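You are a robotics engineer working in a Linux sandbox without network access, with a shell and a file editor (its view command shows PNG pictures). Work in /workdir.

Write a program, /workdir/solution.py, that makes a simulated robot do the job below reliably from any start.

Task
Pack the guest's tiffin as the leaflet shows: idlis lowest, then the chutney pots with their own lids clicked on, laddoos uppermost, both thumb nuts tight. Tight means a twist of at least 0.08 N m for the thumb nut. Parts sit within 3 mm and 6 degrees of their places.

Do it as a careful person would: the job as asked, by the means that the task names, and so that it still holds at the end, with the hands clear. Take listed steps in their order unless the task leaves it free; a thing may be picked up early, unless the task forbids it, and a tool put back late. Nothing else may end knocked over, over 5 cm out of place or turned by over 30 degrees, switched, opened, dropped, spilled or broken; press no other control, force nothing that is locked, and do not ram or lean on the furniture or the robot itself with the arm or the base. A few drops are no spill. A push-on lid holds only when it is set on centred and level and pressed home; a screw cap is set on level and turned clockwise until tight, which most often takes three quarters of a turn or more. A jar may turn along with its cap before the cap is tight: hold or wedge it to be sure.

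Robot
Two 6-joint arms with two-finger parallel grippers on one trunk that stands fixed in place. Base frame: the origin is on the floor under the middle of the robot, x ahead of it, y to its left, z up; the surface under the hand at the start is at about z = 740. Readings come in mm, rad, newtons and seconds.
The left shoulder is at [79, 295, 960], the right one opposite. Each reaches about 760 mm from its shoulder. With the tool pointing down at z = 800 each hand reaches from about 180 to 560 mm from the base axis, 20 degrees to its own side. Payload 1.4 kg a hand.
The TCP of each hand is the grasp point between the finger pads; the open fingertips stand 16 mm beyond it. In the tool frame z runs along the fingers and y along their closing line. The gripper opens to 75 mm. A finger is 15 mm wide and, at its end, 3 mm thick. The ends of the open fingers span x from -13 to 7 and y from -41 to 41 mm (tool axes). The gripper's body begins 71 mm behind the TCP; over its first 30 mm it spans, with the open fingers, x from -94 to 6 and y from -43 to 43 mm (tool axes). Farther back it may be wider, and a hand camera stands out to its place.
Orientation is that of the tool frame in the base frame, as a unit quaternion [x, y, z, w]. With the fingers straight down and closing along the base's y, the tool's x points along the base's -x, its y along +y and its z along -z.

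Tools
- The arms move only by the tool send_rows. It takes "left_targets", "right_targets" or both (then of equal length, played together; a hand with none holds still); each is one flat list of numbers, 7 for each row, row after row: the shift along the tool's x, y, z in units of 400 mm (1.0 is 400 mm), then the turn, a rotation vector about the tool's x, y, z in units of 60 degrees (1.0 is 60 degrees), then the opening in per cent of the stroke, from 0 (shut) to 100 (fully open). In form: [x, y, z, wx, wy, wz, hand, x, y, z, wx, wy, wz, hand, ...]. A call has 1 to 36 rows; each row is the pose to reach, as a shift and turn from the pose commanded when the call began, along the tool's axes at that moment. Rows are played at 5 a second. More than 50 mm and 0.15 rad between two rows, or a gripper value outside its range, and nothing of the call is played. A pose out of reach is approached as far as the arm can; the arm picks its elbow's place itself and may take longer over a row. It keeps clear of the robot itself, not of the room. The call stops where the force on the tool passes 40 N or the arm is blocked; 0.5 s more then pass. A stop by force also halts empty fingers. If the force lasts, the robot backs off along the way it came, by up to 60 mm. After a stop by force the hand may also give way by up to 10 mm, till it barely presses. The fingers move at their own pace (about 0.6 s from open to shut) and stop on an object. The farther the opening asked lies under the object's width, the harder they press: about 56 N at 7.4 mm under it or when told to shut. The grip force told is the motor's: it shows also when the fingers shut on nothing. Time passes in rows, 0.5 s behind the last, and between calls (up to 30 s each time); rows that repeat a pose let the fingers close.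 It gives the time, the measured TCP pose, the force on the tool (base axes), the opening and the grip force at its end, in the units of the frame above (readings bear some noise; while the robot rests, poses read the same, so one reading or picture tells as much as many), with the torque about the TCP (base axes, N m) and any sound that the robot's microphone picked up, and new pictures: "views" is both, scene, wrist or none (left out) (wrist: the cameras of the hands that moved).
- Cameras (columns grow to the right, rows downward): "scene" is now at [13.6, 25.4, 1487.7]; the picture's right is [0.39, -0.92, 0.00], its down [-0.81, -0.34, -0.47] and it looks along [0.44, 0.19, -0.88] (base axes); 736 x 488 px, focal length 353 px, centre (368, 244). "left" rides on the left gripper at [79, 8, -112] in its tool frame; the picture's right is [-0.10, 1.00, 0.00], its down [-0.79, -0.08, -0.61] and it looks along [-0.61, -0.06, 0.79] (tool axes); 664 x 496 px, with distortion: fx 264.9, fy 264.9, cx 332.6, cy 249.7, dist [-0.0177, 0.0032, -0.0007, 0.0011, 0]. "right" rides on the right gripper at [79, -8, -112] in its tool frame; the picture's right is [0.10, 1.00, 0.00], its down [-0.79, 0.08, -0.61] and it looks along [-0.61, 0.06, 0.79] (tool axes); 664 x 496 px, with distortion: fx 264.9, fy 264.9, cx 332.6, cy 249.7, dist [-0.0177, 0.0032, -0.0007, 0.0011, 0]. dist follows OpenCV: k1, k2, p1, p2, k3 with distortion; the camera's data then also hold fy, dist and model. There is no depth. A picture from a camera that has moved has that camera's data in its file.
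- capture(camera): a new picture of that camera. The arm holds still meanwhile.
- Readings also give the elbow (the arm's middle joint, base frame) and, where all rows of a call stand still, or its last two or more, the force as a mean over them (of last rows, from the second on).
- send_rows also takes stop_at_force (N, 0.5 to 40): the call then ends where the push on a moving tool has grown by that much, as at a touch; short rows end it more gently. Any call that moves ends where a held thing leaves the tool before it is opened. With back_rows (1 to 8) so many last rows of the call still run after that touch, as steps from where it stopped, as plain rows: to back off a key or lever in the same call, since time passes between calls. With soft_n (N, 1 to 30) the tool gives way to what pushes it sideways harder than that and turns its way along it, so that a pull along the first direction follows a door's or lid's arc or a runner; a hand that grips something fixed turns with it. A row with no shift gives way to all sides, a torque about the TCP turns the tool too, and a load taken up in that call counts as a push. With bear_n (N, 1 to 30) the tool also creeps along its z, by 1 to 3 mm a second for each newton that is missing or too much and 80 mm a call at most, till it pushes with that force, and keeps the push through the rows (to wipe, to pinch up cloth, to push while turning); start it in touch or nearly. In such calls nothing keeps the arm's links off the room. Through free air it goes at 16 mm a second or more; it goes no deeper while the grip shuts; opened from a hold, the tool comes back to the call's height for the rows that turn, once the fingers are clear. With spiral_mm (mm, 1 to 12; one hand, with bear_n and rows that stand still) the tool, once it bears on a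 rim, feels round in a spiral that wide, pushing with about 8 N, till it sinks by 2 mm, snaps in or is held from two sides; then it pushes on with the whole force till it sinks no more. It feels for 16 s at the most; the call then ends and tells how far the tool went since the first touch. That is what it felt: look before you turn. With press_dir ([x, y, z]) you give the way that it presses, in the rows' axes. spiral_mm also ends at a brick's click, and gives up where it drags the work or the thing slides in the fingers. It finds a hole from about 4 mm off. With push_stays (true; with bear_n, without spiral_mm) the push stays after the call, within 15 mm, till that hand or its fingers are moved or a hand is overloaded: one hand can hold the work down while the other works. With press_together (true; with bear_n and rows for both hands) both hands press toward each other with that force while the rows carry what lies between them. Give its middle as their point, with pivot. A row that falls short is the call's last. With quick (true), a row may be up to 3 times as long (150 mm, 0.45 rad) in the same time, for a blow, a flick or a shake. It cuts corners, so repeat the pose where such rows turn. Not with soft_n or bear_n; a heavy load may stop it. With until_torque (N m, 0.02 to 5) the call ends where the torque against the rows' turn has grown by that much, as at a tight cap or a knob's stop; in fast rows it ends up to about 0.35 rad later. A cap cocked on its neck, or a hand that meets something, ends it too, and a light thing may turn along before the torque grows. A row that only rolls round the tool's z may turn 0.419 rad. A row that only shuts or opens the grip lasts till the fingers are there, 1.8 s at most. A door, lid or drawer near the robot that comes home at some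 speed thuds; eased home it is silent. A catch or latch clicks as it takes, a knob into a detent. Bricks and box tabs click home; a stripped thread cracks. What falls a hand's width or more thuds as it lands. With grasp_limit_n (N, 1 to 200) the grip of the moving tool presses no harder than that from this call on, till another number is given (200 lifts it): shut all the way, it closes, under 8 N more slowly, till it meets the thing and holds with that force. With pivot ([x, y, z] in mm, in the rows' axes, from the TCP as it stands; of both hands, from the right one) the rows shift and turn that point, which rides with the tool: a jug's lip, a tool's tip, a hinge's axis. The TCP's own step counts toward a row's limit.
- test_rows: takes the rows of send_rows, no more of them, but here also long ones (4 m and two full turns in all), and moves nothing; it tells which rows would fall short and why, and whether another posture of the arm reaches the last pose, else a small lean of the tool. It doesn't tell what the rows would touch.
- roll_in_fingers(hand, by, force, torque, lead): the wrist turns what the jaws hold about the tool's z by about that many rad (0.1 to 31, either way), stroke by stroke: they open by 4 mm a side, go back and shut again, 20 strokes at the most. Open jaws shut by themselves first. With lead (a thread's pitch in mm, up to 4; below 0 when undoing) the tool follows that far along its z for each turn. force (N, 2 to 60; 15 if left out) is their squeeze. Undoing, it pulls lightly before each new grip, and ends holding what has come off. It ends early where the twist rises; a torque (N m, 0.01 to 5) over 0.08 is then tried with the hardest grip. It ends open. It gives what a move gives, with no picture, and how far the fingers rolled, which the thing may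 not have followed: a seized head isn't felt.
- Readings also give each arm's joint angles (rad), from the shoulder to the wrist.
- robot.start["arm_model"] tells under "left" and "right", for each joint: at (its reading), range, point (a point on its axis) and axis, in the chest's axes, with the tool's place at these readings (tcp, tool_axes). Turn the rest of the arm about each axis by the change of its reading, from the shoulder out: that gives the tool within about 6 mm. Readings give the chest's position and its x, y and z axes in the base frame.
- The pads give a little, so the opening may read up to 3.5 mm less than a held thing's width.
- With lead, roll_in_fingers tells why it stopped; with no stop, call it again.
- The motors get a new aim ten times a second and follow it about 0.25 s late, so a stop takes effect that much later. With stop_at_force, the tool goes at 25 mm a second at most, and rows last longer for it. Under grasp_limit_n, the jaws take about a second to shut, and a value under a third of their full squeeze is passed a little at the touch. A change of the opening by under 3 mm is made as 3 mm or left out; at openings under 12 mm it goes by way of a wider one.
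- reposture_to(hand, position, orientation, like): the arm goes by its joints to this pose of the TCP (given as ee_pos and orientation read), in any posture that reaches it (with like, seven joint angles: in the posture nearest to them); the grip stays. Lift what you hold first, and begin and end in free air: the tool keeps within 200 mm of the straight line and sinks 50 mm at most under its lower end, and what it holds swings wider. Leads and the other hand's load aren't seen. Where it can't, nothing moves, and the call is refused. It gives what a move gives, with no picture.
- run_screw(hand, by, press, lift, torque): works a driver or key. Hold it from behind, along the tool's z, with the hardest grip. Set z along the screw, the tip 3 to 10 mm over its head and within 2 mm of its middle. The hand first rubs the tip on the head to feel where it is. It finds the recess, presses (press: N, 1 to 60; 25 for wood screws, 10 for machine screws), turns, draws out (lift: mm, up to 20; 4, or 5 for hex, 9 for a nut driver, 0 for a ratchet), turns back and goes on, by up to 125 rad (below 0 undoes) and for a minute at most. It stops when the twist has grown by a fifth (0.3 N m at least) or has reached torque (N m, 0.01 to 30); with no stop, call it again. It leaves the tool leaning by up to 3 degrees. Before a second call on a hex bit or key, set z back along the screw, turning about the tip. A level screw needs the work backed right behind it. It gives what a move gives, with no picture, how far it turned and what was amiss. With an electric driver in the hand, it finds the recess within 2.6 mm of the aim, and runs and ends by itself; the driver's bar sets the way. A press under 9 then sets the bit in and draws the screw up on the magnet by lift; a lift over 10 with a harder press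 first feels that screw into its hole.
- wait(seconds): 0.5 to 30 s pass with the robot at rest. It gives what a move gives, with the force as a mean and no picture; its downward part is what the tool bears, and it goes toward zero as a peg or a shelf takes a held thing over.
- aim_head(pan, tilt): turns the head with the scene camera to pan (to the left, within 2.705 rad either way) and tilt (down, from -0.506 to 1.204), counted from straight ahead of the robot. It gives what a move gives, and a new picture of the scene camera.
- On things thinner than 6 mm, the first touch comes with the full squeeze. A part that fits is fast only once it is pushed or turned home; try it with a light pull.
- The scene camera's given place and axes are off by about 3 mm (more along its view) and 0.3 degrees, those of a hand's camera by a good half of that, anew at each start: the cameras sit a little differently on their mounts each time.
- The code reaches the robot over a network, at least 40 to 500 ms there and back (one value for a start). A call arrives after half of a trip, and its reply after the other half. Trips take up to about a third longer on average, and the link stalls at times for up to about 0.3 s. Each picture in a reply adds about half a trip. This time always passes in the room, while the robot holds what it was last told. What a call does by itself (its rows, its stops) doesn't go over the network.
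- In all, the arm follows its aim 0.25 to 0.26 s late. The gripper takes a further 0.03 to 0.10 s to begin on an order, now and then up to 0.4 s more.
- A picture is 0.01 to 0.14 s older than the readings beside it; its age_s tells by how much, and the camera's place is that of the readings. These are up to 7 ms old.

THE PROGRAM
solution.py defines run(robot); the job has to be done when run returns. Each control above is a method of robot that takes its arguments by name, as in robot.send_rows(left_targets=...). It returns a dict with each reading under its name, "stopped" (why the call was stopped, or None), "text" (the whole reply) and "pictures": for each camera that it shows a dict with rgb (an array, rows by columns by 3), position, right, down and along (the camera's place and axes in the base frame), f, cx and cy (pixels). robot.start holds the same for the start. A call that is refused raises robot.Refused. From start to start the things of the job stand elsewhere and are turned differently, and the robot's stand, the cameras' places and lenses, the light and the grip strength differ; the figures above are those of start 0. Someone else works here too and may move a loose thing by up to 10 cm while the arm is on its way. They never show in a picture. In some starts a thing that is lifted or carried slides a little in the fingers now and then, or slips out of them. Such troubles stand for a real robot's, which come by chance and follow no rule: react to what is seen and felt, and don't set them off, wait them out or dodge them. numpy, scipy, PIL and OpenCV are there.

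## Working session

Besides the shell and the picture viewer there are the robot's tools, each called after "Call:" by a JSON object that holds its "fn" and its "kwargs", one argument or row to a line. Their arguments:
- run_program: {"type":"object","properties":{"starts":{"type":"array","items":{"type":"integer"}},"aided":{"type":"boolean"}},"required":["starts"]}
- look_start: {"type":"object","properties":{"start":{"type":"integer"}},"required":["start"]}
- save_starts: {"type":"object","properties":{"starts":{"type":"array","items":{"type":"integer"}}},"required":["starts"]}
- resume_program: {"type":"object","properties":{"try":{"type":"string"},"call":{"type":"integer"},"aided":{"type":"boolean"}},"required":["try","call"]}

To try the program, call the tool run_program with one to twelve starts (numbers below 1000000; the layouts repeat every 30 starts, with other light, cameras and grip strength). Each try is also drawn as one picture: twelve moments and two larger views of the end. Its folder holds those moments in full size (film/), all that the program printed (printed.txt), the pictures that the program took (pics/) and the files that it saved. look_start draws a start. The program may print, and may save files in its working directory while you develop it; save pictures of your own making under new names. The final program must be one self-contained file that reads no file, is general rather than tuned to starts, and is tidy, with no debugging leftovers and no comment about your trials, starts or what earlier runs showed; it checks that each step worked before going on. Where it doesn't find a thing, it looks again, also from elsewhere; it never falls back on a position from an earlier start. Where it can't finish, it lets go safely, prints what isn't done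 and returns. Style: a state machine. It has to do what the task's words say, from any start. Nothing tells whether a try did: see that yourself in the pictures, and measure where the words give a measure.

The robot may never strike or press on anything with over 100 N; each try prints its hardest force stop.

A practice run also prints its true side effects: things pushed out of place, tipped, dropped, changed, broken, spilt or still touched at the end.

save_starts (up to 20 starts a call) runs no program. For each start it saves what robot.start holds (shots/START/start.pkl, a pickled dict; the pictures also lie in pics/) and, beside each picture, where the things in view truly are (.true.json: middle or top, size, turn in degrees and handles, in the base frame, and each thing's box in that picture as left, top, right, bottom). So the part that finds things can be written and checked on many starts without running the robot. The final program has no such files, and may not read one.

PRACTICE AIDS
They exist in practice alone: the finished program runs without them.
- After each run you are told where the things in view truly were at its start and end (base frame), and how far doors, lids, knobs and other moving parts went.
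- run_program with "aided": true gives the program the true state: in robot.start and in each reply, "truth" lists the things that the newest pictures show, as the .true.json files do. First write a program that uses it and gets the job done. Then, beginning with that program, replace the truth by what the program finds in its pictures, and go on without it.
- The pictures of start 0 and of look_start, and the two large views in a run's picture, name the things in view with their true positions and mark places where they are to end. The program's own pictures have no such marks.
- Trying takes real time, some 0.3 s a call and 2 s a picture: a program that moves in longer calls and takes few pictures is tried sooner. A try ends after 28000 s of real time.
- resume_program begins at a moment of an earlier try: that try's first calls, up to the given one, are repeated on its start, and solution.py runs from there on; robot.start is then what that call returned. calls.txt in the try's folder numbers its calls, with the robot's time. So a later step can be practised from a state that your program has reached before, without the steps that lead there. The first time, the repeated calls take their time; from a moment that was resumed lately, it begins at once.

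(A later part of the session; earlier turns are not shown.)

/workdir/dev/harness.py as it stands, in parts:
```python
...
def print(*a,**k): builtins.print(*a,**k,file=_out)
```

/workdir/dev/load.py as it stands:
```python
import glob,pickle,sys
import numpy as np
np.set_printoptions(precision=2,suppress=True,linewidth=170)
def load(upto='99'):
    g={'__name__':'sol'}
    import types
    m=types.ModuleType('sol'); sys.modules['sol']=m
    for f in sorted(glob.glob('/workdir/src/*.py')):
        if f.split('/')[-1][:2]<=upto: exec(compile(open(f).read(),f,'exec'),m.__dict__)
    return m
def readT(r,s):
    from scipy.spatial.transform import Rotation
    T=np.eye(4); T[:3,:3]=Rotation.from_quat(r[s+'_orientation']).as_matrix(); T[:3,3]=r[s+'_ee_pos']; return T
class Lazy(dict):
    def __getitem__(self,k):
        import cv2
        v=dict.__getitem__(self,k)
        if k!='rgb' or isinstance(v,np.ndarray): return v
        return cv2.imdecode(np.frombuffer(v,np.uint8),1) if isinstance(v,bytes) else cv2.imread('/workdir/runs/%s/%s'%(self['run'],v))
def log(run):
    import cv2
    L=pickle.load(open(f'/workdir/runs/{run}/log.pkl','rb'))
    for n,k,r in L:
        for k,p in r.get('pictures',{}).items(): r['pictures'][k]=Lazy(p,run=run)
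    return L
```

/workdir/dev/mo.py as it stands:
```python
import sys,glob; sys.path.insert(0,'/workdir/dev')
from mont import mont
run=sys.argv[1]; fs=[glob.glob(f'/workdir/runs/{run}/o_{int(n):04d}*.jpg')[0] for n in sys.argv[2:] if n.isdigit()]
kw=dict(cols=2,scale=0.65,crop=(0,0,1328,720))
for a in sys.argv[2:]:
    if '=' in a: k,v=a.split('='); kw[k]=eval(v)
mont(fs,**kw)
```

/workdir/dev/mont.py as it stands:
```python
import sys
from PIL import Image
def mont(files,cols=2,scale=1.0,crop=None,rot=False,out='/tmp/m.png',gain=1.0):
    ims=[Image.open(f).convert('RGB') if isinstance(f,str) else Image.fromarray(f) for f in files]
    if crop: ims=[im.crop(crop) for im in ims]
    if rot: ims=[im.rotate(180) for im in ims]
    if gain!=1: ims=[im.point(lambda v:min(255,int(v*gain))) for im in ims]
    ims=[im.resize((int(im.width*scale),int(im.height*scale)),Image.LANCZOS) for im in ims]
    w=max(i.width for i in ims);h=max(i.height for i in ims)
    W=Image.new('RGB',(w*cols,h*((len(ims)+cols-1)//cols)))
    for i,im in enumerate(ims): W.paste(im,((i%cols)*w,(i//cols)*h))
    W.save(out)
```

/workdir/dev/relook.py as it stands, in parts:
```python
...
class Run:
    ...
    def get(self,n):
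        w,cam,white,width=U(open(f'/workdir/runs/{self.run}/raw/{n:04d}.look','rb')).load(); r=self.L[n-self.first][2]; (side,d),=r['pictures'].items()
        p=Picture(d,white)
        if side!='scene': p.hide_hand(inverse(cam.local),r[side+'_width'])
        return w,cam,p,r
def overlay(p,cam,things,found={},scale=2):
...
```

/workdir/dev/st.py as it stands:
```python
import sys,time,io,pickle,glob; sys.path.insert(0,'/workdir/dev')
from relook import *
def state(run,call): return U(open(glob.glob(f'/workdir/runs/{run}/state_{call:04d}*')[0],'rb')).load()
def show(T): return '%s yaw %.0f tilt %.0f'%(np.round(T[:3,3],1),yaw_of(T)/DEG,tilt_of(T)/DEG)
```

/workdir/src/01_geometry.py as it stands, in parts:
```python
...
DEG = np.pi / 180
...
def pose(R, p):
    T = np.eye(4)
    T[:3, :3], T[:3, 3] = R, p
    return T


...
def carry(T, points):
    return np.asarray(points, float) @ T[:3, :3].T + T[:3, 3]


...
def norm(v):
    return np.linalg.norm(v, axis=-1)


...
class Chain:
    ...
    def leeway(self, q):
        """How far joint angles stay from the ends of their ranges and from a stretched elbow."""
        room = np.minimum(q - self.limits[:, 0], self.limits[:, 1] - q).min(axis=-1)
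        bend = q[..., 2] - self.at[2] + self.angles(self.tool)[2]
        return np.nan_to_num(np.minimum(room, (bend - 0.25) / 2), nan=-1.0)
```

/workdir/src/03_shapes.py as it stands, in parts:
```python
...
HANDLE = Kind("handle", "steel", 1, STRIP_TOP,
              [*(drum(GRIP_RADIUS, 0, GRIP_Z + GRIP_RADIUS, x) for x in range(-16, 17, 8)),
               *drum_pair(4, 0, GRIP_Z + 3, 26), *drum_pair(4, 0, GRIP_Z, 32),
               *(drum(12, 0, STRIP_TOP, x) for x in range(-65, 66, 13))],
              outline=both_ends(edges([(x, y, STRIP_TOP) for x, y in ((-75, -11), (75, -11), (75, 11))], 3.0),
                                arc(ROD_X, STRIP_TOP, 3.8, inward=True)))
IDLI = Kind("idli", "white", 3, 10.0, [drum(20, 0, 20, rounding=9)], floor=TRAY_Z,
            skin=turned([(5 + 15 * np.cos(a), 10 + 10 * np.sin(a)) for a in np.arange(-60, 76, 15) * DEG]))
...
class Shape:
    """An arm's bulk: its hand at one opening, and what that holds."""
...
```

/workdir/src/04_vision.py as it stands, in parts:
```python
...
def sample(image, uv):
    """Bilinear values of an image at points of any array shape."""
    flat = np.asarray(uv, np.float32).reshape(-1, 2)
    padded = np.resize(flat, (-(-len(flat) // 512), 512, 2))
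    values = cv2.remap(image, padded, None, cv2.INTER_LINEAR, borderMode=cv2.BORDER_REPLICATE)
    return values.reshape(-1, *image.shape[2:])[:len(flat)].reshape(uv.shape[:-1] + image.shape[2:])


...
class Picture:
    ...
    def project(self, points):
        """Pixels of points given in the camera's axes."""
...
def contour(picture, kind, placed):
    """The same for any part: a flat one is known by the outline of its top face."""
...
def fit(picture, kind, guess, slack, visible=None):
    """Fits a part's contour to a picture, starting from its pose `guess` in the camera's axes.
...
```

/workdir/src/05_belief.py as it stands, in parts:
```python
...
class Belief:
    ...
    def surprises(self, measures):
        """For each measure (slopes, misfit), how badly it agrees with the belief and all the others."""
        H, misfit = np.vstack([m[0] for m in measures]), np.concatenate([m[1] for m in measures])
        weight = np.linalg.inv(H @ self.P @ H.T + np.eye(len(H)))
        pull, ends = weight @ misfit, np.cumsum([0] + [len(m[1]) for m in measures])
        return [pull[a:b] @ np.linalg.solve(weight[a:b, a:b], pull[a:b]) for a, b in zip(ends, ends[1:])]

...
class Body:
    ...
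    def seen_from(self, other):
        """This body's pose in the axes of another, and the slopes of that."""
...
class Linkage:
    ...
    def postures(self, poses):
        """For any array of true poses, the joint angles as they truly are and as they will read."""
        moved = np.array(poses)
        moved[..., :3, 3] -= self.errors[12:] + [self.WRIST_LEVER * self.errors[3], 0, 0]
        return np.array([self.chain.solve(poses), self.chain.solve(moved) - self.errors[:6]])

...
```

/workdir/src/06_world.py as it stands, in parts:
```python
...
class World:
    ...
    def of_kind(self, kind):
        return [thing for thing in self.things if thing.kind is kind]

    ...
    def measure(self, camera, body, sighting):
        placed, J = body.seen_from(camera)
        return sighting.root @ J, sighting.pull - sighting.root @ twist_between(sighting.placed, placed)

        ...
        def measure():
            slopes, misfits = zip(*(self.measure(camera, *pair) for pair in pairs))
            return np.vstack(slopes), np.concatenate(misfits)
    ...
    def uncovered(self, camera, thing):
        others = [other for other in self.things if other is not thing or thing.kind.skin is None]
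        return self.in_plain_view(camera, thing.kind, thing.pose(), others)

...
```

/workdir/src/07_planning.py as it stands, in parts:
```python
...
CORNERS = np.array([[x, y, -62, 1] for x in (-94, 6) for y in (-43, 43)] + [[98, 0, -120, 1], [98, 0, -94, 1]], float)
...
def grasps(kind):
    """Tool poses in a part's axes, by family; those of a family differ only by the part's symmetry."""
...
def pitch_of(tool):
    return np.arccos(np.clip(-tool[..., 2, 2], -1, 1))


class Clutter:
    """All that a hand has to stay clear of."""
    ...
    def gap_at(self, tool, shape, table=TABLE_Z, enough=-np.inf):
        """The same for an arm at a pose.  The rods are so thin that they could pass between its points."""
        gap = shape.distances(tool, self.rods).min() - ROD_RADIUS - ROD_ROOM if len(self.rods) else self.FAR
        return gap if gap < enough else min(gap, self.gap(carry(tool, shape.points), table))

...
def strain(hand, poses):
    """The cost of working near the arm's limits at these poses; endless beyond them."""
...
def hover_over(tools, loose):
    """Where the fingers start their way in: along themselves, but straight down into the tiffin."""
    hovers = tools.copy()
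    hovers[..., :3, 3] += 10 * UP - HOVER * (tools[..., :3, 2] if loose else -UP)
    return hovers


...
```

View /tmp/m.png

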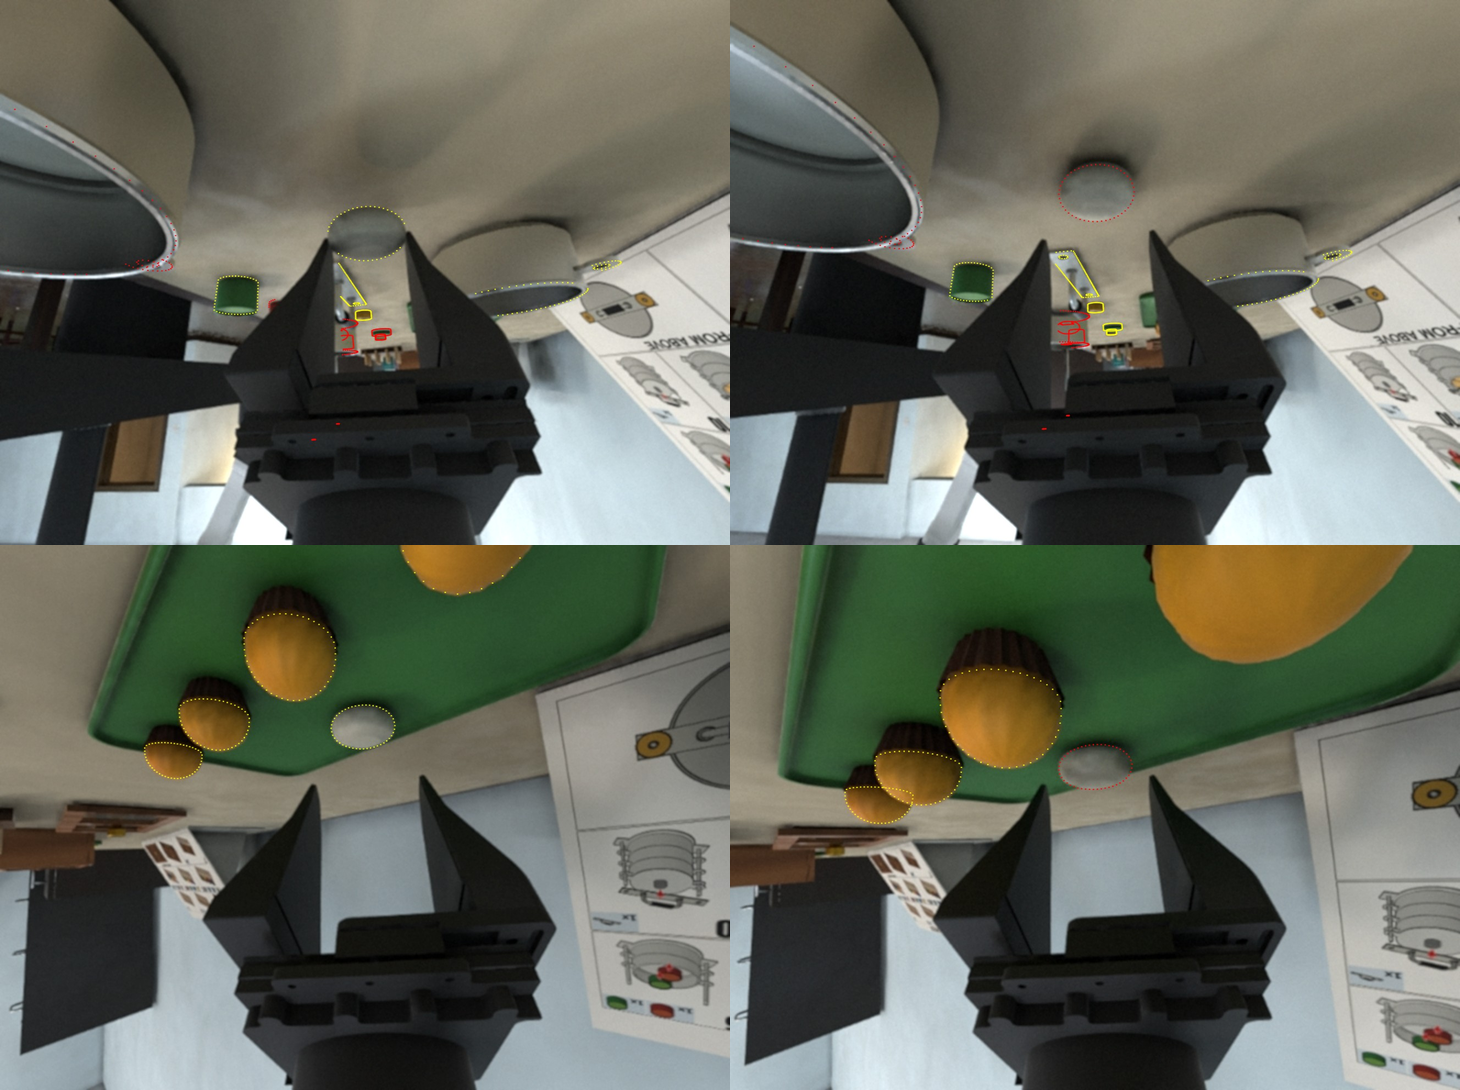

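```bash
cd /workdir && export OMP_NUM_THREADS=1; cat > /tmp/a.py <<'E'
import sys; sys.path.insert(0,'/workdir/dev')
from relook import *
R=Run('026_start40')
for n in (406,411,414,416):
    w,cam,p,r=R.get(n)
    for th in w.of_kind(IDLI):
        placed,slack=w.slack(cam,th)
        if placed[2,3]<40: continue
        vis=w.uncovered(cam,th); f=fit(p,th.kind,placed,slack,vis)
        if f:
            pts,uv,nn=contour(p,th.kind,f.placed); c=sample(p.colours,uv-2*nn); L=c.mean(axis=1)
            hue=((c[:,2]-c[:,0])+1j*(c[:,1]-(c[:,0]+c[:,2])/2))/(L+3)
            print(n,th.pose()[:3,3].round(),'sup %.2f seen %.2f fill %.2f'%(f.support,f.seen,f.fill),'light',np.percentile(L,[10,50,90]).round(),'hue',np.median(hue.real).round(2),np.median(hue.imag).round(2), 'surprise',w.belief.surprises([w.measure(cam,th,f)]))
E
python3 /tmp/a.py; grep -c UNSEEN runs/026_*/out.txt; grep -h "look" runs/026_*/out.txt | grep -o "doubted.*" | sort | uniq -c | sort -rn | head -20
```

```text
406 [446. 284. 754.] sup 1.00 seen 0.75 fill 0.68 light [41. 57. 75.] hue 0.11 0.0 surprise [np.float64(5.490873135332826)]
411 [443. 284. 740.] sup 0.33 seen 1.00 fill 0.53 light [16. 55. 92.] hue 0.06 -0.0 surprise [np.float64(2.8797691593860915)]
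414 [578. -86. 744.] sup 0.98 seen 1.00 fill 0.81 light [ 50.  99. 124.] hue 0.13 0.01 surprise [np.float64(2.6479633427863964)]
416 [578. -86. 744.] sup 0.49 seen 0.98 fill 0.60 light [ 37.  75. 100.] hue 0.11 0.03 surprise [np.float64(3.013030484782773)]
runs/026_start30/out.txt:10
runs/026_start31/out.txt:21
runs/026_start33/out.txt:12
runs/026_start37/out.txt:2
runs/026_start40/out.txt:12
runs/026_start44/out.txt:6
runs/026_start49/out.txt:1
runs/026_start50/out.txt:6
runs/026_start52/out.txt:3
runs/026_start53/out.txt:16
runs/026_start56/out.txt:20
runs/026_start59/out.txt:12
     53 doubted ['tin']
     33 doubted ['green pot']
     23 doubted ['idli']
     11 doubted ['handle']
      7 doubted ['green pot', 'handle']
      3 doubted ['red pot lid']
      3 doubted ['lid']
      2 doubted ['red pot']
      2 doubted ['green pot', 'tin']
      1 doubted ['laddoo']
      1 doubted ['idli', 'idli']
      1 doubted ['green pot lid']
```

```bash
cd /workdir && export OMP_NUM_THREADS=1; cat > /tmp/a.py <<'E'
import sys; sys.path.insert(0,'/workdir/dev')
from relook import *
out=[]
for run,ns in (('026_start40',(411,416,414,406)),):
  R=Run(run)
  for n in ns:
    w,cam,p,r=R.get(n)
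    ths=[t for t in w.of_kind(IDLI) if t.seen_from(cam)[0][2,3]>40]
    th=min(ths,key=lambda t:norm(t.seen_from(cam)[0][:3,3]))
    Z=th.seen_from(cam)[0]; c=p.project(carry(Z,[0,0,10.])).astype(int)
    im=overlay(p,cam,[th],scale=6); out.append(im[6*(c[1]-40):6*(c[1]+40),6*(c[0]-50):6*(c[0]+50)])
cv2.imwrite('/tmp/m.png',np.vstack([np.hstack(out[:2]),np.hstack(out[2:])])[:,:,::-1])
E
python3 /tmp/a.py; cat shots/0/pics/000_scene.true.json | python3 -c "
import json,sys
d=json.load(sys.stdin)
for t in (d if isinstance(d,list) else d.get('things',d)):
    print({k:v for k,v in t.items() if k in ('name','size','centre','foot_top_z')})"
```

```text
{'name': 'tiffin frame', 'centre': [457.0, 213.0, 823.0], 'size': [150.0, 110.0, 166.0], 'foot_top_z': [740.0, 905.0]}
{'name': 'tiffin tin', 'centre': [296.0, 358.0, 763.0], 'size': [147.0, 105.0, 46.0], 'foot_top_z': [740.0, 786.0]}
{'name': 'tiffin tin', 'centre': [390.0, 548.0, 763.0], 'size': [147.0, 105.0, 46.0], 'foot_top_z': [740.0, 786.0]}
{'name': 'tiffin tin', 'centre': [445.0, 365.0, 763.0], 'size': [147.0, 105.0, 46.0], 'foot_top_z': [740.0, 786.0]}
{'name': 'tiffin lid', 'centre': [611.0, 510.0, 752.0], 'size': [147.0, 105.0, 25.0], 'foot_top_z': [740.0, 765.0]}
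{'name': 'tiffin handle', 'centre': [317.0, 153.0, 761.0], 'size': [150.0, 22.0, 43.0], 'foot_top_z': [740.0, 783.0]}
{'name': 'small idli', 'centre': [516.0, -49.0, 754.0], 'size': [40.0, 40.0, 20.0], 'foot_top_z': [744.0, 764.0]}
{'name': 'small idli', 'centre': [518.0, -129.0, 754.0], 'size': [40.0, 40.0, 20.0], 'foot_top_z': [744.0, 764.0]}
{'name': 'small idli', 'centre': [520.0, -209.0, 754.0], 'size': [40.0, 40.0, 20.0], 'foot_top_z': [744.0, 764.0]}
{'name': 'laddoo', 'centre': [440.0, -33.0, 759.0], 'size': [33.0, 33.0, 31.0], 'foot_top_z': [744.0, 775.0]}
{'name': 'laddoo', 'centre': [441.0, -98.0, 759.0], 'size': [33.0, 33.0, 31.0], 'foot_top_z': [744.0, 775.0]}
{'name': 'laddoo', 'centre': [443.0, -163.0, 759.0], 'size': [33.0, 33.0, 31.0], 'foot_top_z': [744.0, 775.0]}
{'name': 'laddoo', 'centre': [445.0, -228.0, 759.0], 'size': [33.0, 33.0, 31.0], 'foot_top_z': [744.0, 775.0]}
{'name': 'green chutney pot', 'centre': [292.0, -209.0, 754.0], 'size': [36.0, 36.0, 28.0], 'foot_top_z': [740.0, 768.0]}
{'name': 'red chutney pot', 'centre': [284.0, -137.0, 754.0], 'size': [36.0, 36.0, 28.0], 'foot_top_z': [740.0, 768.0]}
{'name': 'thumb nut', 'centre': [356.0, -89.0, 746.0], 'size': [24.0, 24.0, 12.0], 'foot_top_z': [740.0, 752.0]}
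```

View /tmp/m.png

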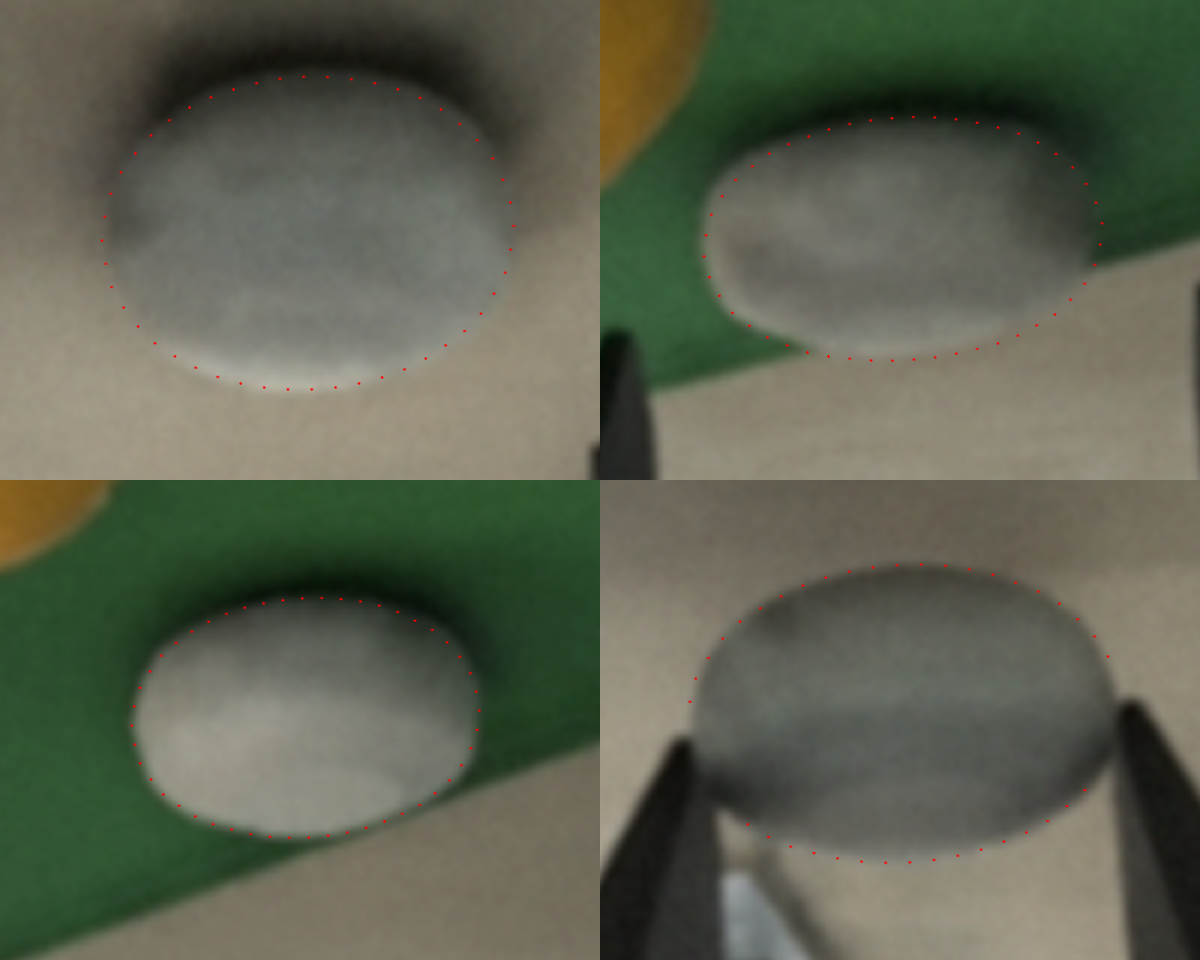

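```bash
cd /workdir && export OMP_NUM_THREADS=1; ls runs/026_start49 | grep state | tail -5; cat > /tmp/a.py <<'E'
import sys; sys.path.insert(0,'/workdir/dev')
from st import *
job=state('026_start49',210); w=job.world
for t in w.things:
    if t.loose: print(t.kind.name,show(t.pose()))
h=w.of_kind(HANDLE)[0]; cl=Clutter(w)
for arm in job.arms:
    fam=grasps(HANDLE)
    for f in fam:
        tools=h.pose()@f; hov=hover_over(tools,True)
        s=strain(arm,np.array([tools,tools]))
        lee=arm.chain.leeway(arm.linkage.postures(tools)).min(axis=0)
        x,_,z,_=np.moveaxis(tools@CORNERS.T,-2,0)
        print(arm.side,'pitch',round(pitch_of(f[0])/DEG),s.round(1),'lee',lee.round(2),'minx',x.min(axis=1).round(),'gap',[round(cl.gap_at(T,Shape(arm,32),732),1) for T in tools])
E
python3 /tmp/a.py; python3 - <<'E'
import json,glob
for s in range(30):
    seen={}
    for f in glob.glob(f'/workdir/shots/{s}/pics/*.true.json'):
        d=json.load(open(f)); d=d if isinstance(d,list) else d.get('things',d)
        for t in d: seen[(t['name'],tuple(t['centre']))]=t
    near=[(t['name'],t['centre'][:2],t.get('yaw')) for t in seen.values() if t['centre'][0]<245]
    if near: print(s,near)
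E
```

```text
state_0171_4choose.pkl
state_0210_5choose.pkl
state_0213_5choose.pkl
state_0215_5choose.pkl
state_0217_5choose.pkl
idli [ 485.2 -293.6  744.1] yaw 0 tilt 0
idli [ 478.1 -132.9  743.9] yaw 0 tilt 0
laddoo [ 406.6 -248.6  744.1] yaw -1 tilt 0
laddoo [ 403.9 -183.4  743.9] yaw 1 tilt 0
laddoo [ 409.3 -313.4  743.9] yaw 0 tilt 0
laddoo [ 401.2 -118.1  743.9] yaw 1 tilt 0
thumb nut [331.2 103.8 740.1] yaw 0 tilt 0
thumb nut [ 267.7 -209.1  740.3] yaw -0 tilt 0
red pot [259.1  73.4 740. ] yaw 1 tilt 0
idli [ 481.6 -213.3  744.1] yaw -0 tilt 0
frame [314.5 -40.6 740.3] yaw 90 tilt 0
green pot [275.6 204.8 739.3] yaw 2 tilt 0
green pot lid [ 219.7 -319.5  740. ] yaw -0 tilt 0
red pot lid [ 184.7 -126.5  740.4] yaw -0 tilt 0
handle [ 141.6 -443.   739.9] yaw 90 tilt 0
left pitch 0 [inf inf] lee [-1. -1.] minx [98. 99.] gap [np.float64(-53.0), np.float64(-53.0)]
left pitch 8 [inf inf] lee [-1. -1.] minx [98. 99.] gap [np.float64(-53.0), np.float64(-53.0)]
left pitch 16 [inf inf] lee [-1. -1.] minx [98. 99.] gap [np.float64(-53.0), np.float64(-53.0)]
left pitch 24 [inf inf] lee [-1. -1.] minx [99. 99.] gap [np.float64(-53.0), np.float64(-53.0)]
left pitch 32 [inf inf] lee [-1. -1.] minx [99. 99.] gap [np.float64(-53.0), np.float64(-53.0)]
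left pitch 39 [inf inf] lee [-1. -1.] minx [99. 99.] gap [np.float64(-53.0), np.float64(-53.0)]
left pitch 45 [inf inf] lee [-1. -1.] minx [99. 99.] gap [np.float64(-53.0), np.float64(-53.0)]
left pitch 51 [inf inf] lee [-1. -1.] minx [99. 99.] gap [np.float64(-52.9), np.float64(-53.0)]
right pitch 0 [inf inf] lee [-0.41  0.44] minx [98. 99.] gap [np.float64(-53.0), np.float64(-53.0)]
right pitch 8 [inf inf] lee [-0.52  0.33] minx [98. 99.] gap [np.float64(-53.0), np.float64(-53.0)]
right pitch 16 [inf inf] lee [-0.61  0.22] minx [98. 99.] gap [np.float64(-53.0), np.float64(-53.0)]
right pitch 24 [inf inf] lee [-0.69  0.11] minx [99. 99.] gap [np.float64(-53.0), np.float64(-53.0)]
right pitch 32 [inf inf] lee [-0.76  0.01] minx [99. 99.] gap [np.float64(-53.0), np.float64(-53.0)]
right pitch 39 [inf inf] lee [-0.81 -0.06] minx [99. 99.] gap [np.float64(-53.0), np.float64(-53.0)]
right pitch 45 [inf inf] lee [-0.85 -0.12] minx [99. 99.] gap [np.float64(-53.0), np.float64(-53.0)]
right pitch 51 [inf inf] lee [-0.89 -0.16] minx [99. 99.] gap [np.float64(-52.9), np.float64(-53.0)]
2 [('green chutney pot', [243.0, 181.0], -143.0), ('red chutney pot', [214.0, -203.0], 78.0), ('thumb nut', [212.0, 23.0], -98.0)]
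5 [('thumb nut', [220.0, -104.0], -109.0)]
13 [('tiffin handle', [230.0, 191.0], -103.0), ('thumb nut', [242.0, -100.0], 17.0)]
16 [('tiffin handle', [219.0, 138.0], -92.0)]
19 [('tiffin handle', [193.0, 135.0], -83.0)]
21 [('thumb nut', [238.0, 108.0], 131.0)]
24 [('tiffin handle', [234.0, 90.0], -3.0), ('red chutney pot', [218.0, -242.0], -135.0)]
25 [('green chutney pot', [241.0, -175.0], -75.0)]
27 [('tiffin handle', [235.0, 129.0], 116.0), ('green chutney pot', [198.0, 16.0], -60.0)]
```

```bash
cd /workdir && export OMP_NUM_THREADS=1; cat > /tmp/a.py <<'E'
import sys,glob; sys.path.insert(0,'/workdir/dev')
from relook import *
R=Run('026_start49'); last=None
for f in sorted(glob.glob('/workdir/runs/026_start49/raw/*.look'))[:60]:
    n=int(f[-9:-5]); w,cam,p,r=R.get(n); h=w.of_kind(HANDLE)
    s=(h[0].pose()[:2,3].round().tolist(),h[0].doubted) if h else None
    print(n,list(r['pictures']),s,[t.kind.name for t in w.missing]) if s!=last or n<26 else None; last=s
E
python3 /tmp/a.py; head -30 runs/026_start49/out.txt | cut -c1-150
```

```text
3 ['scene'] None ['frame', 'tin', 'tin', 'tin', 'lid', 'handle', 'idli', 'idli', 'idli', 'laddoo', 'laddoo', 'laddoo', 'laddoo', 'thumb nut', 'thumb nut', 'green pot', 'red pot', 'green pot lid', 'red pot lid']
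4 ['scene'] None ['handle', 'red pot lid']
6 ['right'] None ['handle', 'red pot lid']
8 ['right'] None ['handle', 'red pot lid']
10 ['right'] None ['handle', 'red pot lid']
12 ['right'] None ['handle']
14 ['right'] None ['handle']
17 ['left'] ([193.0, 136.0], False) []
19 ['left'] ([193.0, 136.0], False) []
21 ['left'] ([193.0, 136.0], False) []
23 ['left'] ([193.0, 136.0], False) []
25 ['left'] ([193.0, 135.0], False) []
44 ['left'] ([193.0, 136.0], False) []
47 ['left'] ([192.0, 135.0], False) []
52 ['left'] ([192.0, 135.0], True) []
64 ['left'] ([141.0, -602.0], False) []
66 ['left'] ([141.0, -609.0], False) []
68 ['left'] ([141.0, -610.0], False) []
70 ['left'] ([142.0, -611.0], False) []
86 ['left'] ([142.0, -610.0], False) []
133 ['left'] ([141.0, -610.0], False) []
147 ['left'] ([141.0, -610.0], True) []
160 ['left'] ([142.0, -610.0], True) []
164 ['left'] ([142.0, -610.0], False) []
168 ['left'] ([141.0, -610.0], False) []
174 ['left'] ([141.0, -610.0], True) []
185 ['left'] ([141.0, -611.0], True) []
layout 19 late
#0 == survey step 0 frame
  #6 look 9
  #8 look 8
  #10 look 12
  #12 look 10
  #14 look 17
  #17 look 7
  #19 look 4
  #21 look 5
  #23 look 13
  #25 look 10
#25 == choose step 0 frame
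   plan left frame [460.9 123.9 739.7] yaw 118.9 tilt 0.0 pitch 0 to [310. -40. 740.] yaw 90.0 tilt 0.0 0.8s
#25 == fetch step 0 frame
    #26 fingers 30.0 -> 29.5  F 0.1
  #28 look 6 frame 1.00/0.93 [460.9 123.9 739.7] yaw 118.9 tilt 0.1 | truth [460. 124. 823.] yaw 119 tilt 0 z [740.0, 905.0]
  #30 look 6 frame 1.00/0.93 [460.8 123.9 739.7] yaw 118.9 tilt 0.1 | truth [460. 124. 823.] yaw 119 tilt 0 z [740.0, 905.0]
    settle 1.6 -> 1.6 (0)
    settle 1.1 -> 0.7 (2)
    #34 fingers 0.0 -> 5.3  F 58.6
  #37 look 5 frame UNSEEN [459.  124.  756.9] yaw 118.7 tilt 0.2 | truth [459. 126. 823.] yaw 116 tilt 0 z [740.0, 906.0] inhand [-0. -0. -0.  0.  0. 
#37 == put_in step 0 frame
  #39 look 15 frame 0.93/0.40 [318.7 -28.8 755.8] yaw 92.4 tilt 3.8 | truth [319. -32. 830.] yaw 91 tilt 3 z [742.0, 918.0] inhand [ -1.8  -3.   -2.1 
    settle 5.8 -> 5.8 (0)
    #42 fingers 18.0 -> 18.5  F 0.0
#43 == check step 0 frame
  #44 look 16 frame 0.98/0.95 [314.4 -40.5 740. ] yaw 89.9 tilt 0.0 | truth [315. -40. 823.] yaw 90 tilt 0 z [740.0, 905.0]
  #47 look 11 frame 0.99/0.93 [314.4 -40.4 740. ] yaw 89.8 tilt 0.0 | truth [315. -40. 823.] yaw 90 tilt 0 z [740.0, 905.0]
#47 == choose step 1 tin
```

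```bash
cd /workdir && export OMP_NUM_THREADS=1; ls runs/026_start49 | grep o_00[456]; python3 dev/mo.py 026_start49 47 50 52 60 62 64 "crop=(0,0,1328,992)" scale=0.45 cols=3 || python3 dev/mo.py 026_start49 47 52 64 "crop=(0,0,1328,992)" scale=0.5 cols=3; grep -n "#5[0-9] \|#6[0-9] " runs/026_start49/out.txt | cut -c1-200
```

```text
o_0044_0check.jpg
o_0047_0check.jpg
o_0050_1fetch.jpg
o_0052_1fetch.jpg
o_0060_1fetch.jpg
o_0062_1put_in.jpg
o_0064_1put_in.jpg
o_0066_1put_in.jpg
o_0068_1put_in.jpg
34:  #50 look 5 tin 0.97/0.88 [420.3 345.8 739.9] yaw 75.8 tilt 0.0 | truth [420. 345. 763.] yaw 76 tilt 0 z [740.0, 786.0] doubted ['handle']
35:  #52 look 5 tin 0.94/0.77 [420.3 345.7 740. ] yaw 75.8 tilt 0.0 | truth [420. 345. 763.] yaw 76 tilt 0 z [740.0, 786.0] doubted ['handle']
38:    #57 fingers 0.0 -> 3.4  F 59.0
39:  #60 look 4 tin 0.89/0.70 [417.  341.4 752.9] yaw 80.9 tilt 3.4 | truth [418. 340. 775.] yaw 81 tilt 3 z [749.0, 801.0] inhand [ 1.3  0.5 -5.7 -4.4 -1.  -1.1] doubted ['green pot', 'handle']
40:#60 == put_in step 1 tin
41:  #62 look 9 tin 0.91/0.59 [313.9 -37.6 916.5] yaw 89.6 tilt 0.8 | truth [314. -39. 937.] yaw 89 tilt 0 z [913.0, 961.0] inhand [-0.4  0.2  0.2  0.6  0.7 -1. ] doubted ['green pot']
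42:  #64 look 8 tin 0.95/0.58 [315.4 -40.1 875.3] yaw 89.6 tilt 0.1 | truth [315. -41. 896.] yaw 89 tilt 1 z [872.0, 920.0] inhand [ 0.1  0.  -0.1 -0.  -0.1  0.1] doubted ['green pot']
44:  #66 look 8 tin 0.95/0.58 [314.9 -39.9 874.7] yaw 89.6 tilt 0.1 | truth [315. -40. 895.] yaw 89 tilt 0 z [872.0, 919.0] inhand [ 0. -0. -0.  0. -0. -0.] doubted ['green pot']
45:  #68 look 7 tin 0.90/0.53 [315.4 -40.2 860.1] yaw 89.5 tilt 0.6 | truth [315. -41. 880.] yaw 89 tilt 1 z [856.0, 904.0] inhand [-0.3 -0.2  0.1 -0.1  0.3 -0.4] doubted ['green pot']
```

View /tmp/m.png

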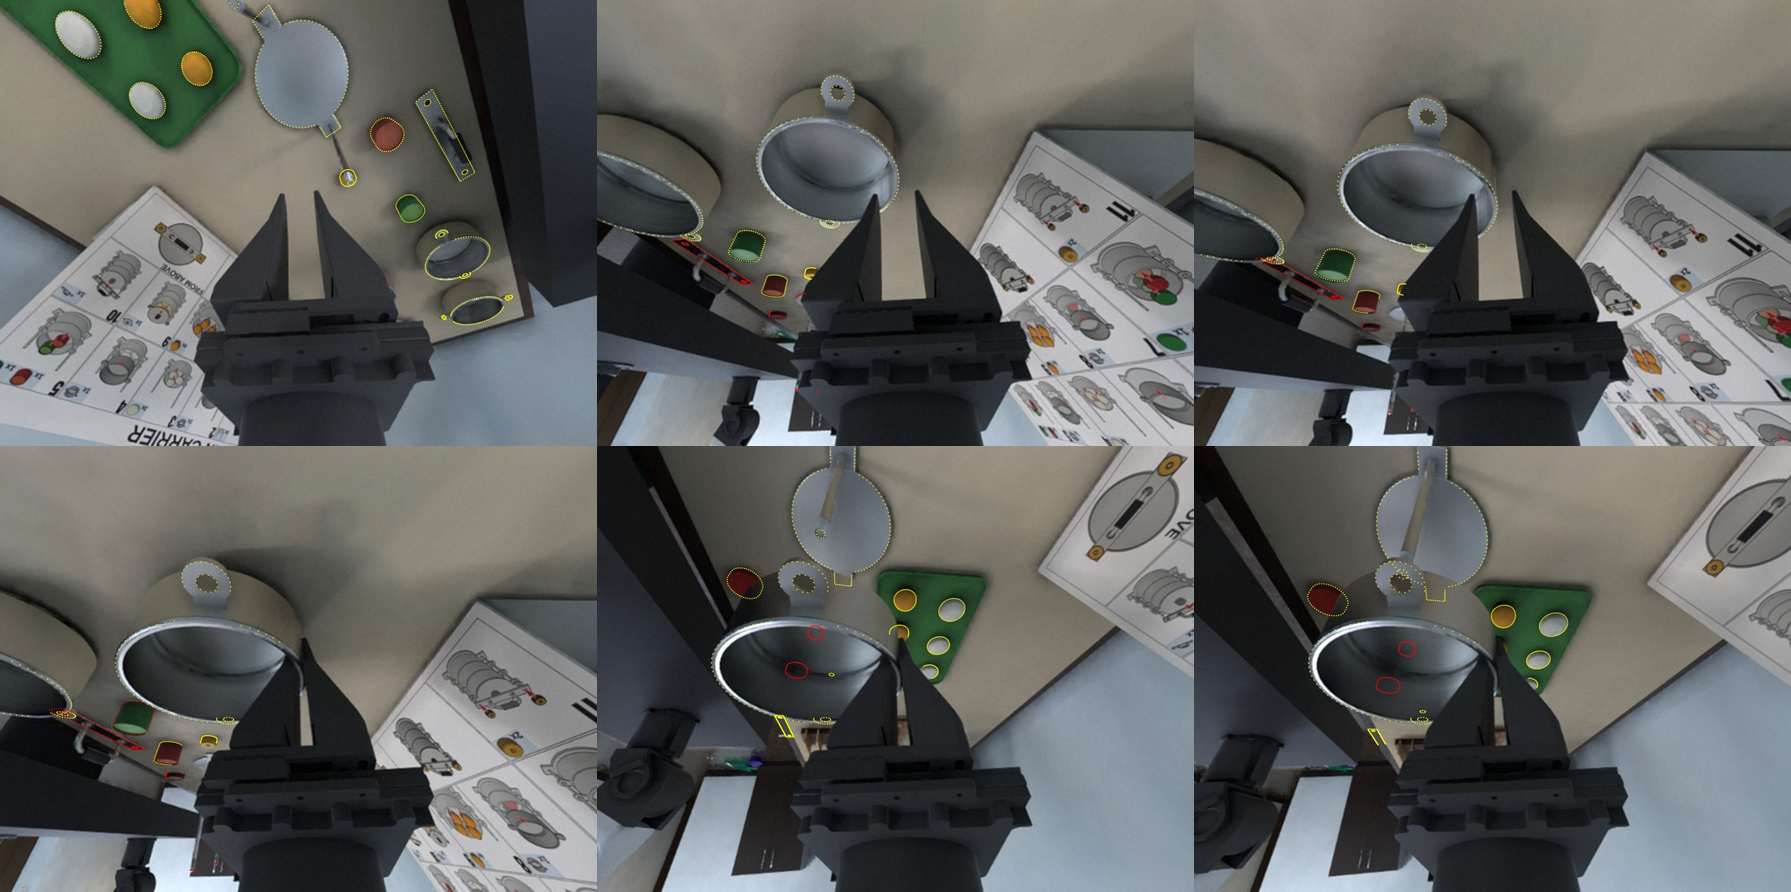

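```bash
cd /workdir && export OMP_NUM_THREADS=1; cat dev/dry31.py; ls runs | grep -E "^02[45]" | tr '\n' ' '; echo; grep -B14 -A3 "do not get down" runs/026_start56/out.txt | cut -c1-200; grep -B8 -A3 "robot's body" runs/026_start33/out.txt | cut -c1-250
```

```text
# plan the whole job from real survey states
from st import *
src=open('/workdir/dev/dry30.py').read(); exec(src[src.index('SHORT='):src.index('class R')]); exec(src[src.index('def dry('):src.index("if __name__")])
for run in sys.argv[1:]:
    f=sorted(glob.glob(f'/workdir/runs/{run}/state_*'))[0]
    print(run,dry(U(open(f,'rb')).load()),flush=True)
024_start1 024_start10 024_start14 024_start19 024_start22 024_start23 024_start26 024_start29 025_start0 025_start19 025_start20 025_start22 025_start7 
    settle 1.5 -> 1.3 (3)
    #167 fingers 44.0 -> 44.4  F 0.1
#168 == check step 2 idli
  #169 look 7 idli 0.64/0.69 [333.1 -13.4 751.6] yaw 89.8 tilt 0.2 | truth [332. -12. 759.] yaw -77 tilt 0 z [749.0, 769.0]
  #172 look 7 idli 0.73/1.00 [333.3 -13.7 751.9] yaw 89.8 tilt 0.7 | truth [332. -12. 759.] yaw -77 tilt 0 z [749.0, 769.0]
   RESULT idli [-23.9 -13.9   5.8] yaw -0.0 tilt 0.7 off [-1.3 -0.9  2.2]
#172 == choose step 3 idli
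   plan left idli [563.7 -25.7 743.9] yaw 0.1 tilt 0.0 pitch 39 to [430. 360. 740.] yaw 0.0 tilt 0.0 7.1s
#172 == fetch step 3 idli
    #174 fingers 52.0 -> 52.4  F 0.0
  #176 look 7 idli 1.00/1.00 [563.6 -25.7 743.8] yaw 0.1 tilt 0.0 | truth [562. -25. 754.] yaw -90 tilt 0 z [744.0, 764.0]
  #178 look 7 idli 0.83/1.00 [563.5 -25.7 743.8] yaw 0.1 tilt 0.0 | truth [562. -25. 754.] yaw -90 tilt 0 z [744.0, 764.0]
    settle 0.2 -> 0.2 (0)
    settle 1.4 -> 3.2 (5)
Setback: the fingers do not get down to the idli
#184 == recover step 3 idli
    #185 fingers 52.0 -> 52.4  F 0.0
  #187 look 7 idli 0.98/1.00 [563.4 -25.7 743.8] yaw 0.2 tilt 0.0 | truth [562. -25. 754.] yaw -90 tilt 0 z [744.0, 764.0]
#48 == recover step 0 frame
    #49 fingers 54.0 -> 53.9  F 0.1
  #51 look 8 green pot lid 1.00/1.00 [389.5  71.2 739.9] yaw -0.0 tilt 0.0
#51 == choose step 0 frame
   plan right red pot lid [222.4 -40.8 740.2] yaw 0.1 tilt 0.0 pitch 32 to [490.  45. 740.] yaw 0.0 tilt 0.0 0.8s
#51 == fetch step 0 frame
    #52 fingers 54.0 -> 53.9  F 0.0
  #54 look 5 red pot lid 0.96/1.00 [222.4 -40.9 740.2] yaw 0.0 tilt 0.0
   #55 right hand out of reach, approached as far as the arm can: row 2 (row 2: the arm would meet the robot's body; short by 3.0 mm and 0.0 rad)
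  #56 look 4 red pot lid 0.94/1.00 [222.4 -40.9 740.2] yaw 0.0 tilt 0.0
   #60 right hand out of reach, approached as far as the arm can: row 2 (row 2: the arm would meet the robot's body; short by 6.0 mm and 0.0 rad)
   #61 right hand out of reach, approached as far as the arm can: row 1 (row 1: the arm would meet the robot's body; short by 3.0 mm and 0.0 rad)
    settle 21.0 -> 11.3 (5)
   #62 right hand out of reach, approached as far as the arm can: row 1 (row 1: the arm would meet the robot's body; short by 4.0 mm and 0.0 rad)
   #64 right hand out of reach, approached as far as the arm can: row 2 (row 2: the arm would meet the robot's body; short by 5.0 mm and 0.0 rad)
    settle 18.8 -> 4.6 (5)
Setback: the fingers do not get down to the red pot lid
#67 == recover step 0 frame
```

```bash
cd /workdir && for r in 50 52 44 31 30 33 37 40 53 56 59; do grep -A9 "== drag" runs/026_start$r/out.txt | grep -E "drag|look" | cut -c1-150 | sed "s/^/$r /"; done; grep -h -B1 "== drag" runs/026_*/out.txt | grep plan | cut -c1-170
```

```text
50 #246 == drag step 4 lid
50   #250 look 1 lid 1.00/0.86 [770.5 410.4 740.3] yaw -2.6 tilt 0.1 | truth [769. 407. 752.] yaw 177 tilt 0 z [740.0, 765.0]
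50   #256 look 1 lid 1.00/0.63 [761.3 401.5 740.3] yaw -5.6 tilt 0.1 | truth [759. 398. 752.] yaw 174 tilt 0 z [740.0, 765.0]
50 #256 == drag step 4 lid
50   #259 look 1 lid 1.00/0.88 [759.8 400.9 740.3] yaw -5.8 tilt 0.1 | truth [759. 398. 752.] yaw 174 tilt 0 z [740.0, 765.0]
50   #265 look 1 lid 1.00/0.88 [708.1 372.7 740.3] yaw -5.5 tilt 0.1 | truth [707. 371. 753.] yaw 175 tilt 0 z [740.0, 765.0]
50   #268 look 1 lid 0.94/0.95 [708.  373.  740.3] yaw -5.5 tilt 0.1 | truth [707. 371. 753.] yaw 175 tilt 0 z [740.0, 765.0]
52 #283 == drag step 5 handle
52   #287 look 3 handle 1.00/0.43 [608.9 -32.8 739.7] yaw 92.7 tilt 0.1 | truth [606. -33. 761.] yaw 93 tilt 0 z [740.0, 783.0]
52   #293 look 4 handle 0.81/1.00 [604.1 -33.6 739.7] yaw 89.7 tilt 0.1 | truth [602. -33. 761.] yaw 90 tilt 0 z [740.0, 783.0]
52 #293 == drag step 5 handle
52   #296 look 5 handle 1.00/0.41 [604.2 -33.7 739.7] yaw 89.6 tilt 0.1 | truth [602. -33. 761.] yaw 90 tilt 0 z [740.0, 783.0]
52   #302 look 3 handle 0.80/1.00 [596.1 -37.4 739.7] yaw 83.8 tilt 0.1 | truth [593. -37. 761.] yaw 84 tilt 0 z [740.0, 783.0]
52   #305 look 4 handle 0.99/0.77 [595.8 -37.2 739.7] yaw 83.8 tilt 0.1 | truth [593. -37. 761.] yaw 84 tilt 0 z [740.0, 783.0]
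44 #209 == drag step 4 lid
44   #213 look 1 lid 1.00/0.72 [742.9 406.1 740.3] yaw 138.1 tilt 0.0 | truth [739. 407. 752.] yaw 138 tilt 0 z [740.0, 765.0]
44   #220 look 1 lid 1.00/0.68 [699.6 378.3 740.3] yaw 138.8 tilt 0.0 | truth [696. 380. 753.] yaw 139 tilt 0 z [740.0, 765.0]
44   #223 look 1 lid 0.95/0.95 [699.6 378.5 740.3] yaw 138.5 tilt 0.0 | truth [696. 380. 753.] yaw 139 tilt 0 z [740.0, 765.0]
   plan left lid [743.1 406.2 740.3] yaw 138.1 tilt 0.0 pitch 39 to [687.1 364.3 740.3] yaw 138.1 tilt 0.0 3.1s
   plan left lid [771.6 410.8 740.1] yaw -2.6 tilt 0.1 pitch 45 to [714.3 370.6 740.1] yaw -2.6 tilt 0.1 3.9s
   plan left lid [761.3 401.5 740.3] yaw -5.6 tilt 0.1 pitch 39 to [703.9 361.5 740.3] yaw -5.6 tilt 0.1 3.0s
   plan right handle [608.9 -32.8 739.7] yaw 92.7 tilt 0.1 pitch 24 to [539.1 -38.1 739.7] yaw 92.7 tilt 0.1 2.0s
   plan right handle [604.1 -33.6 739.7] yaw 89.7 tilt 0.1 pitch 24 to [534.3 -39.3 739.7] yaw 89.7 tilt 0.1 1.8s
```

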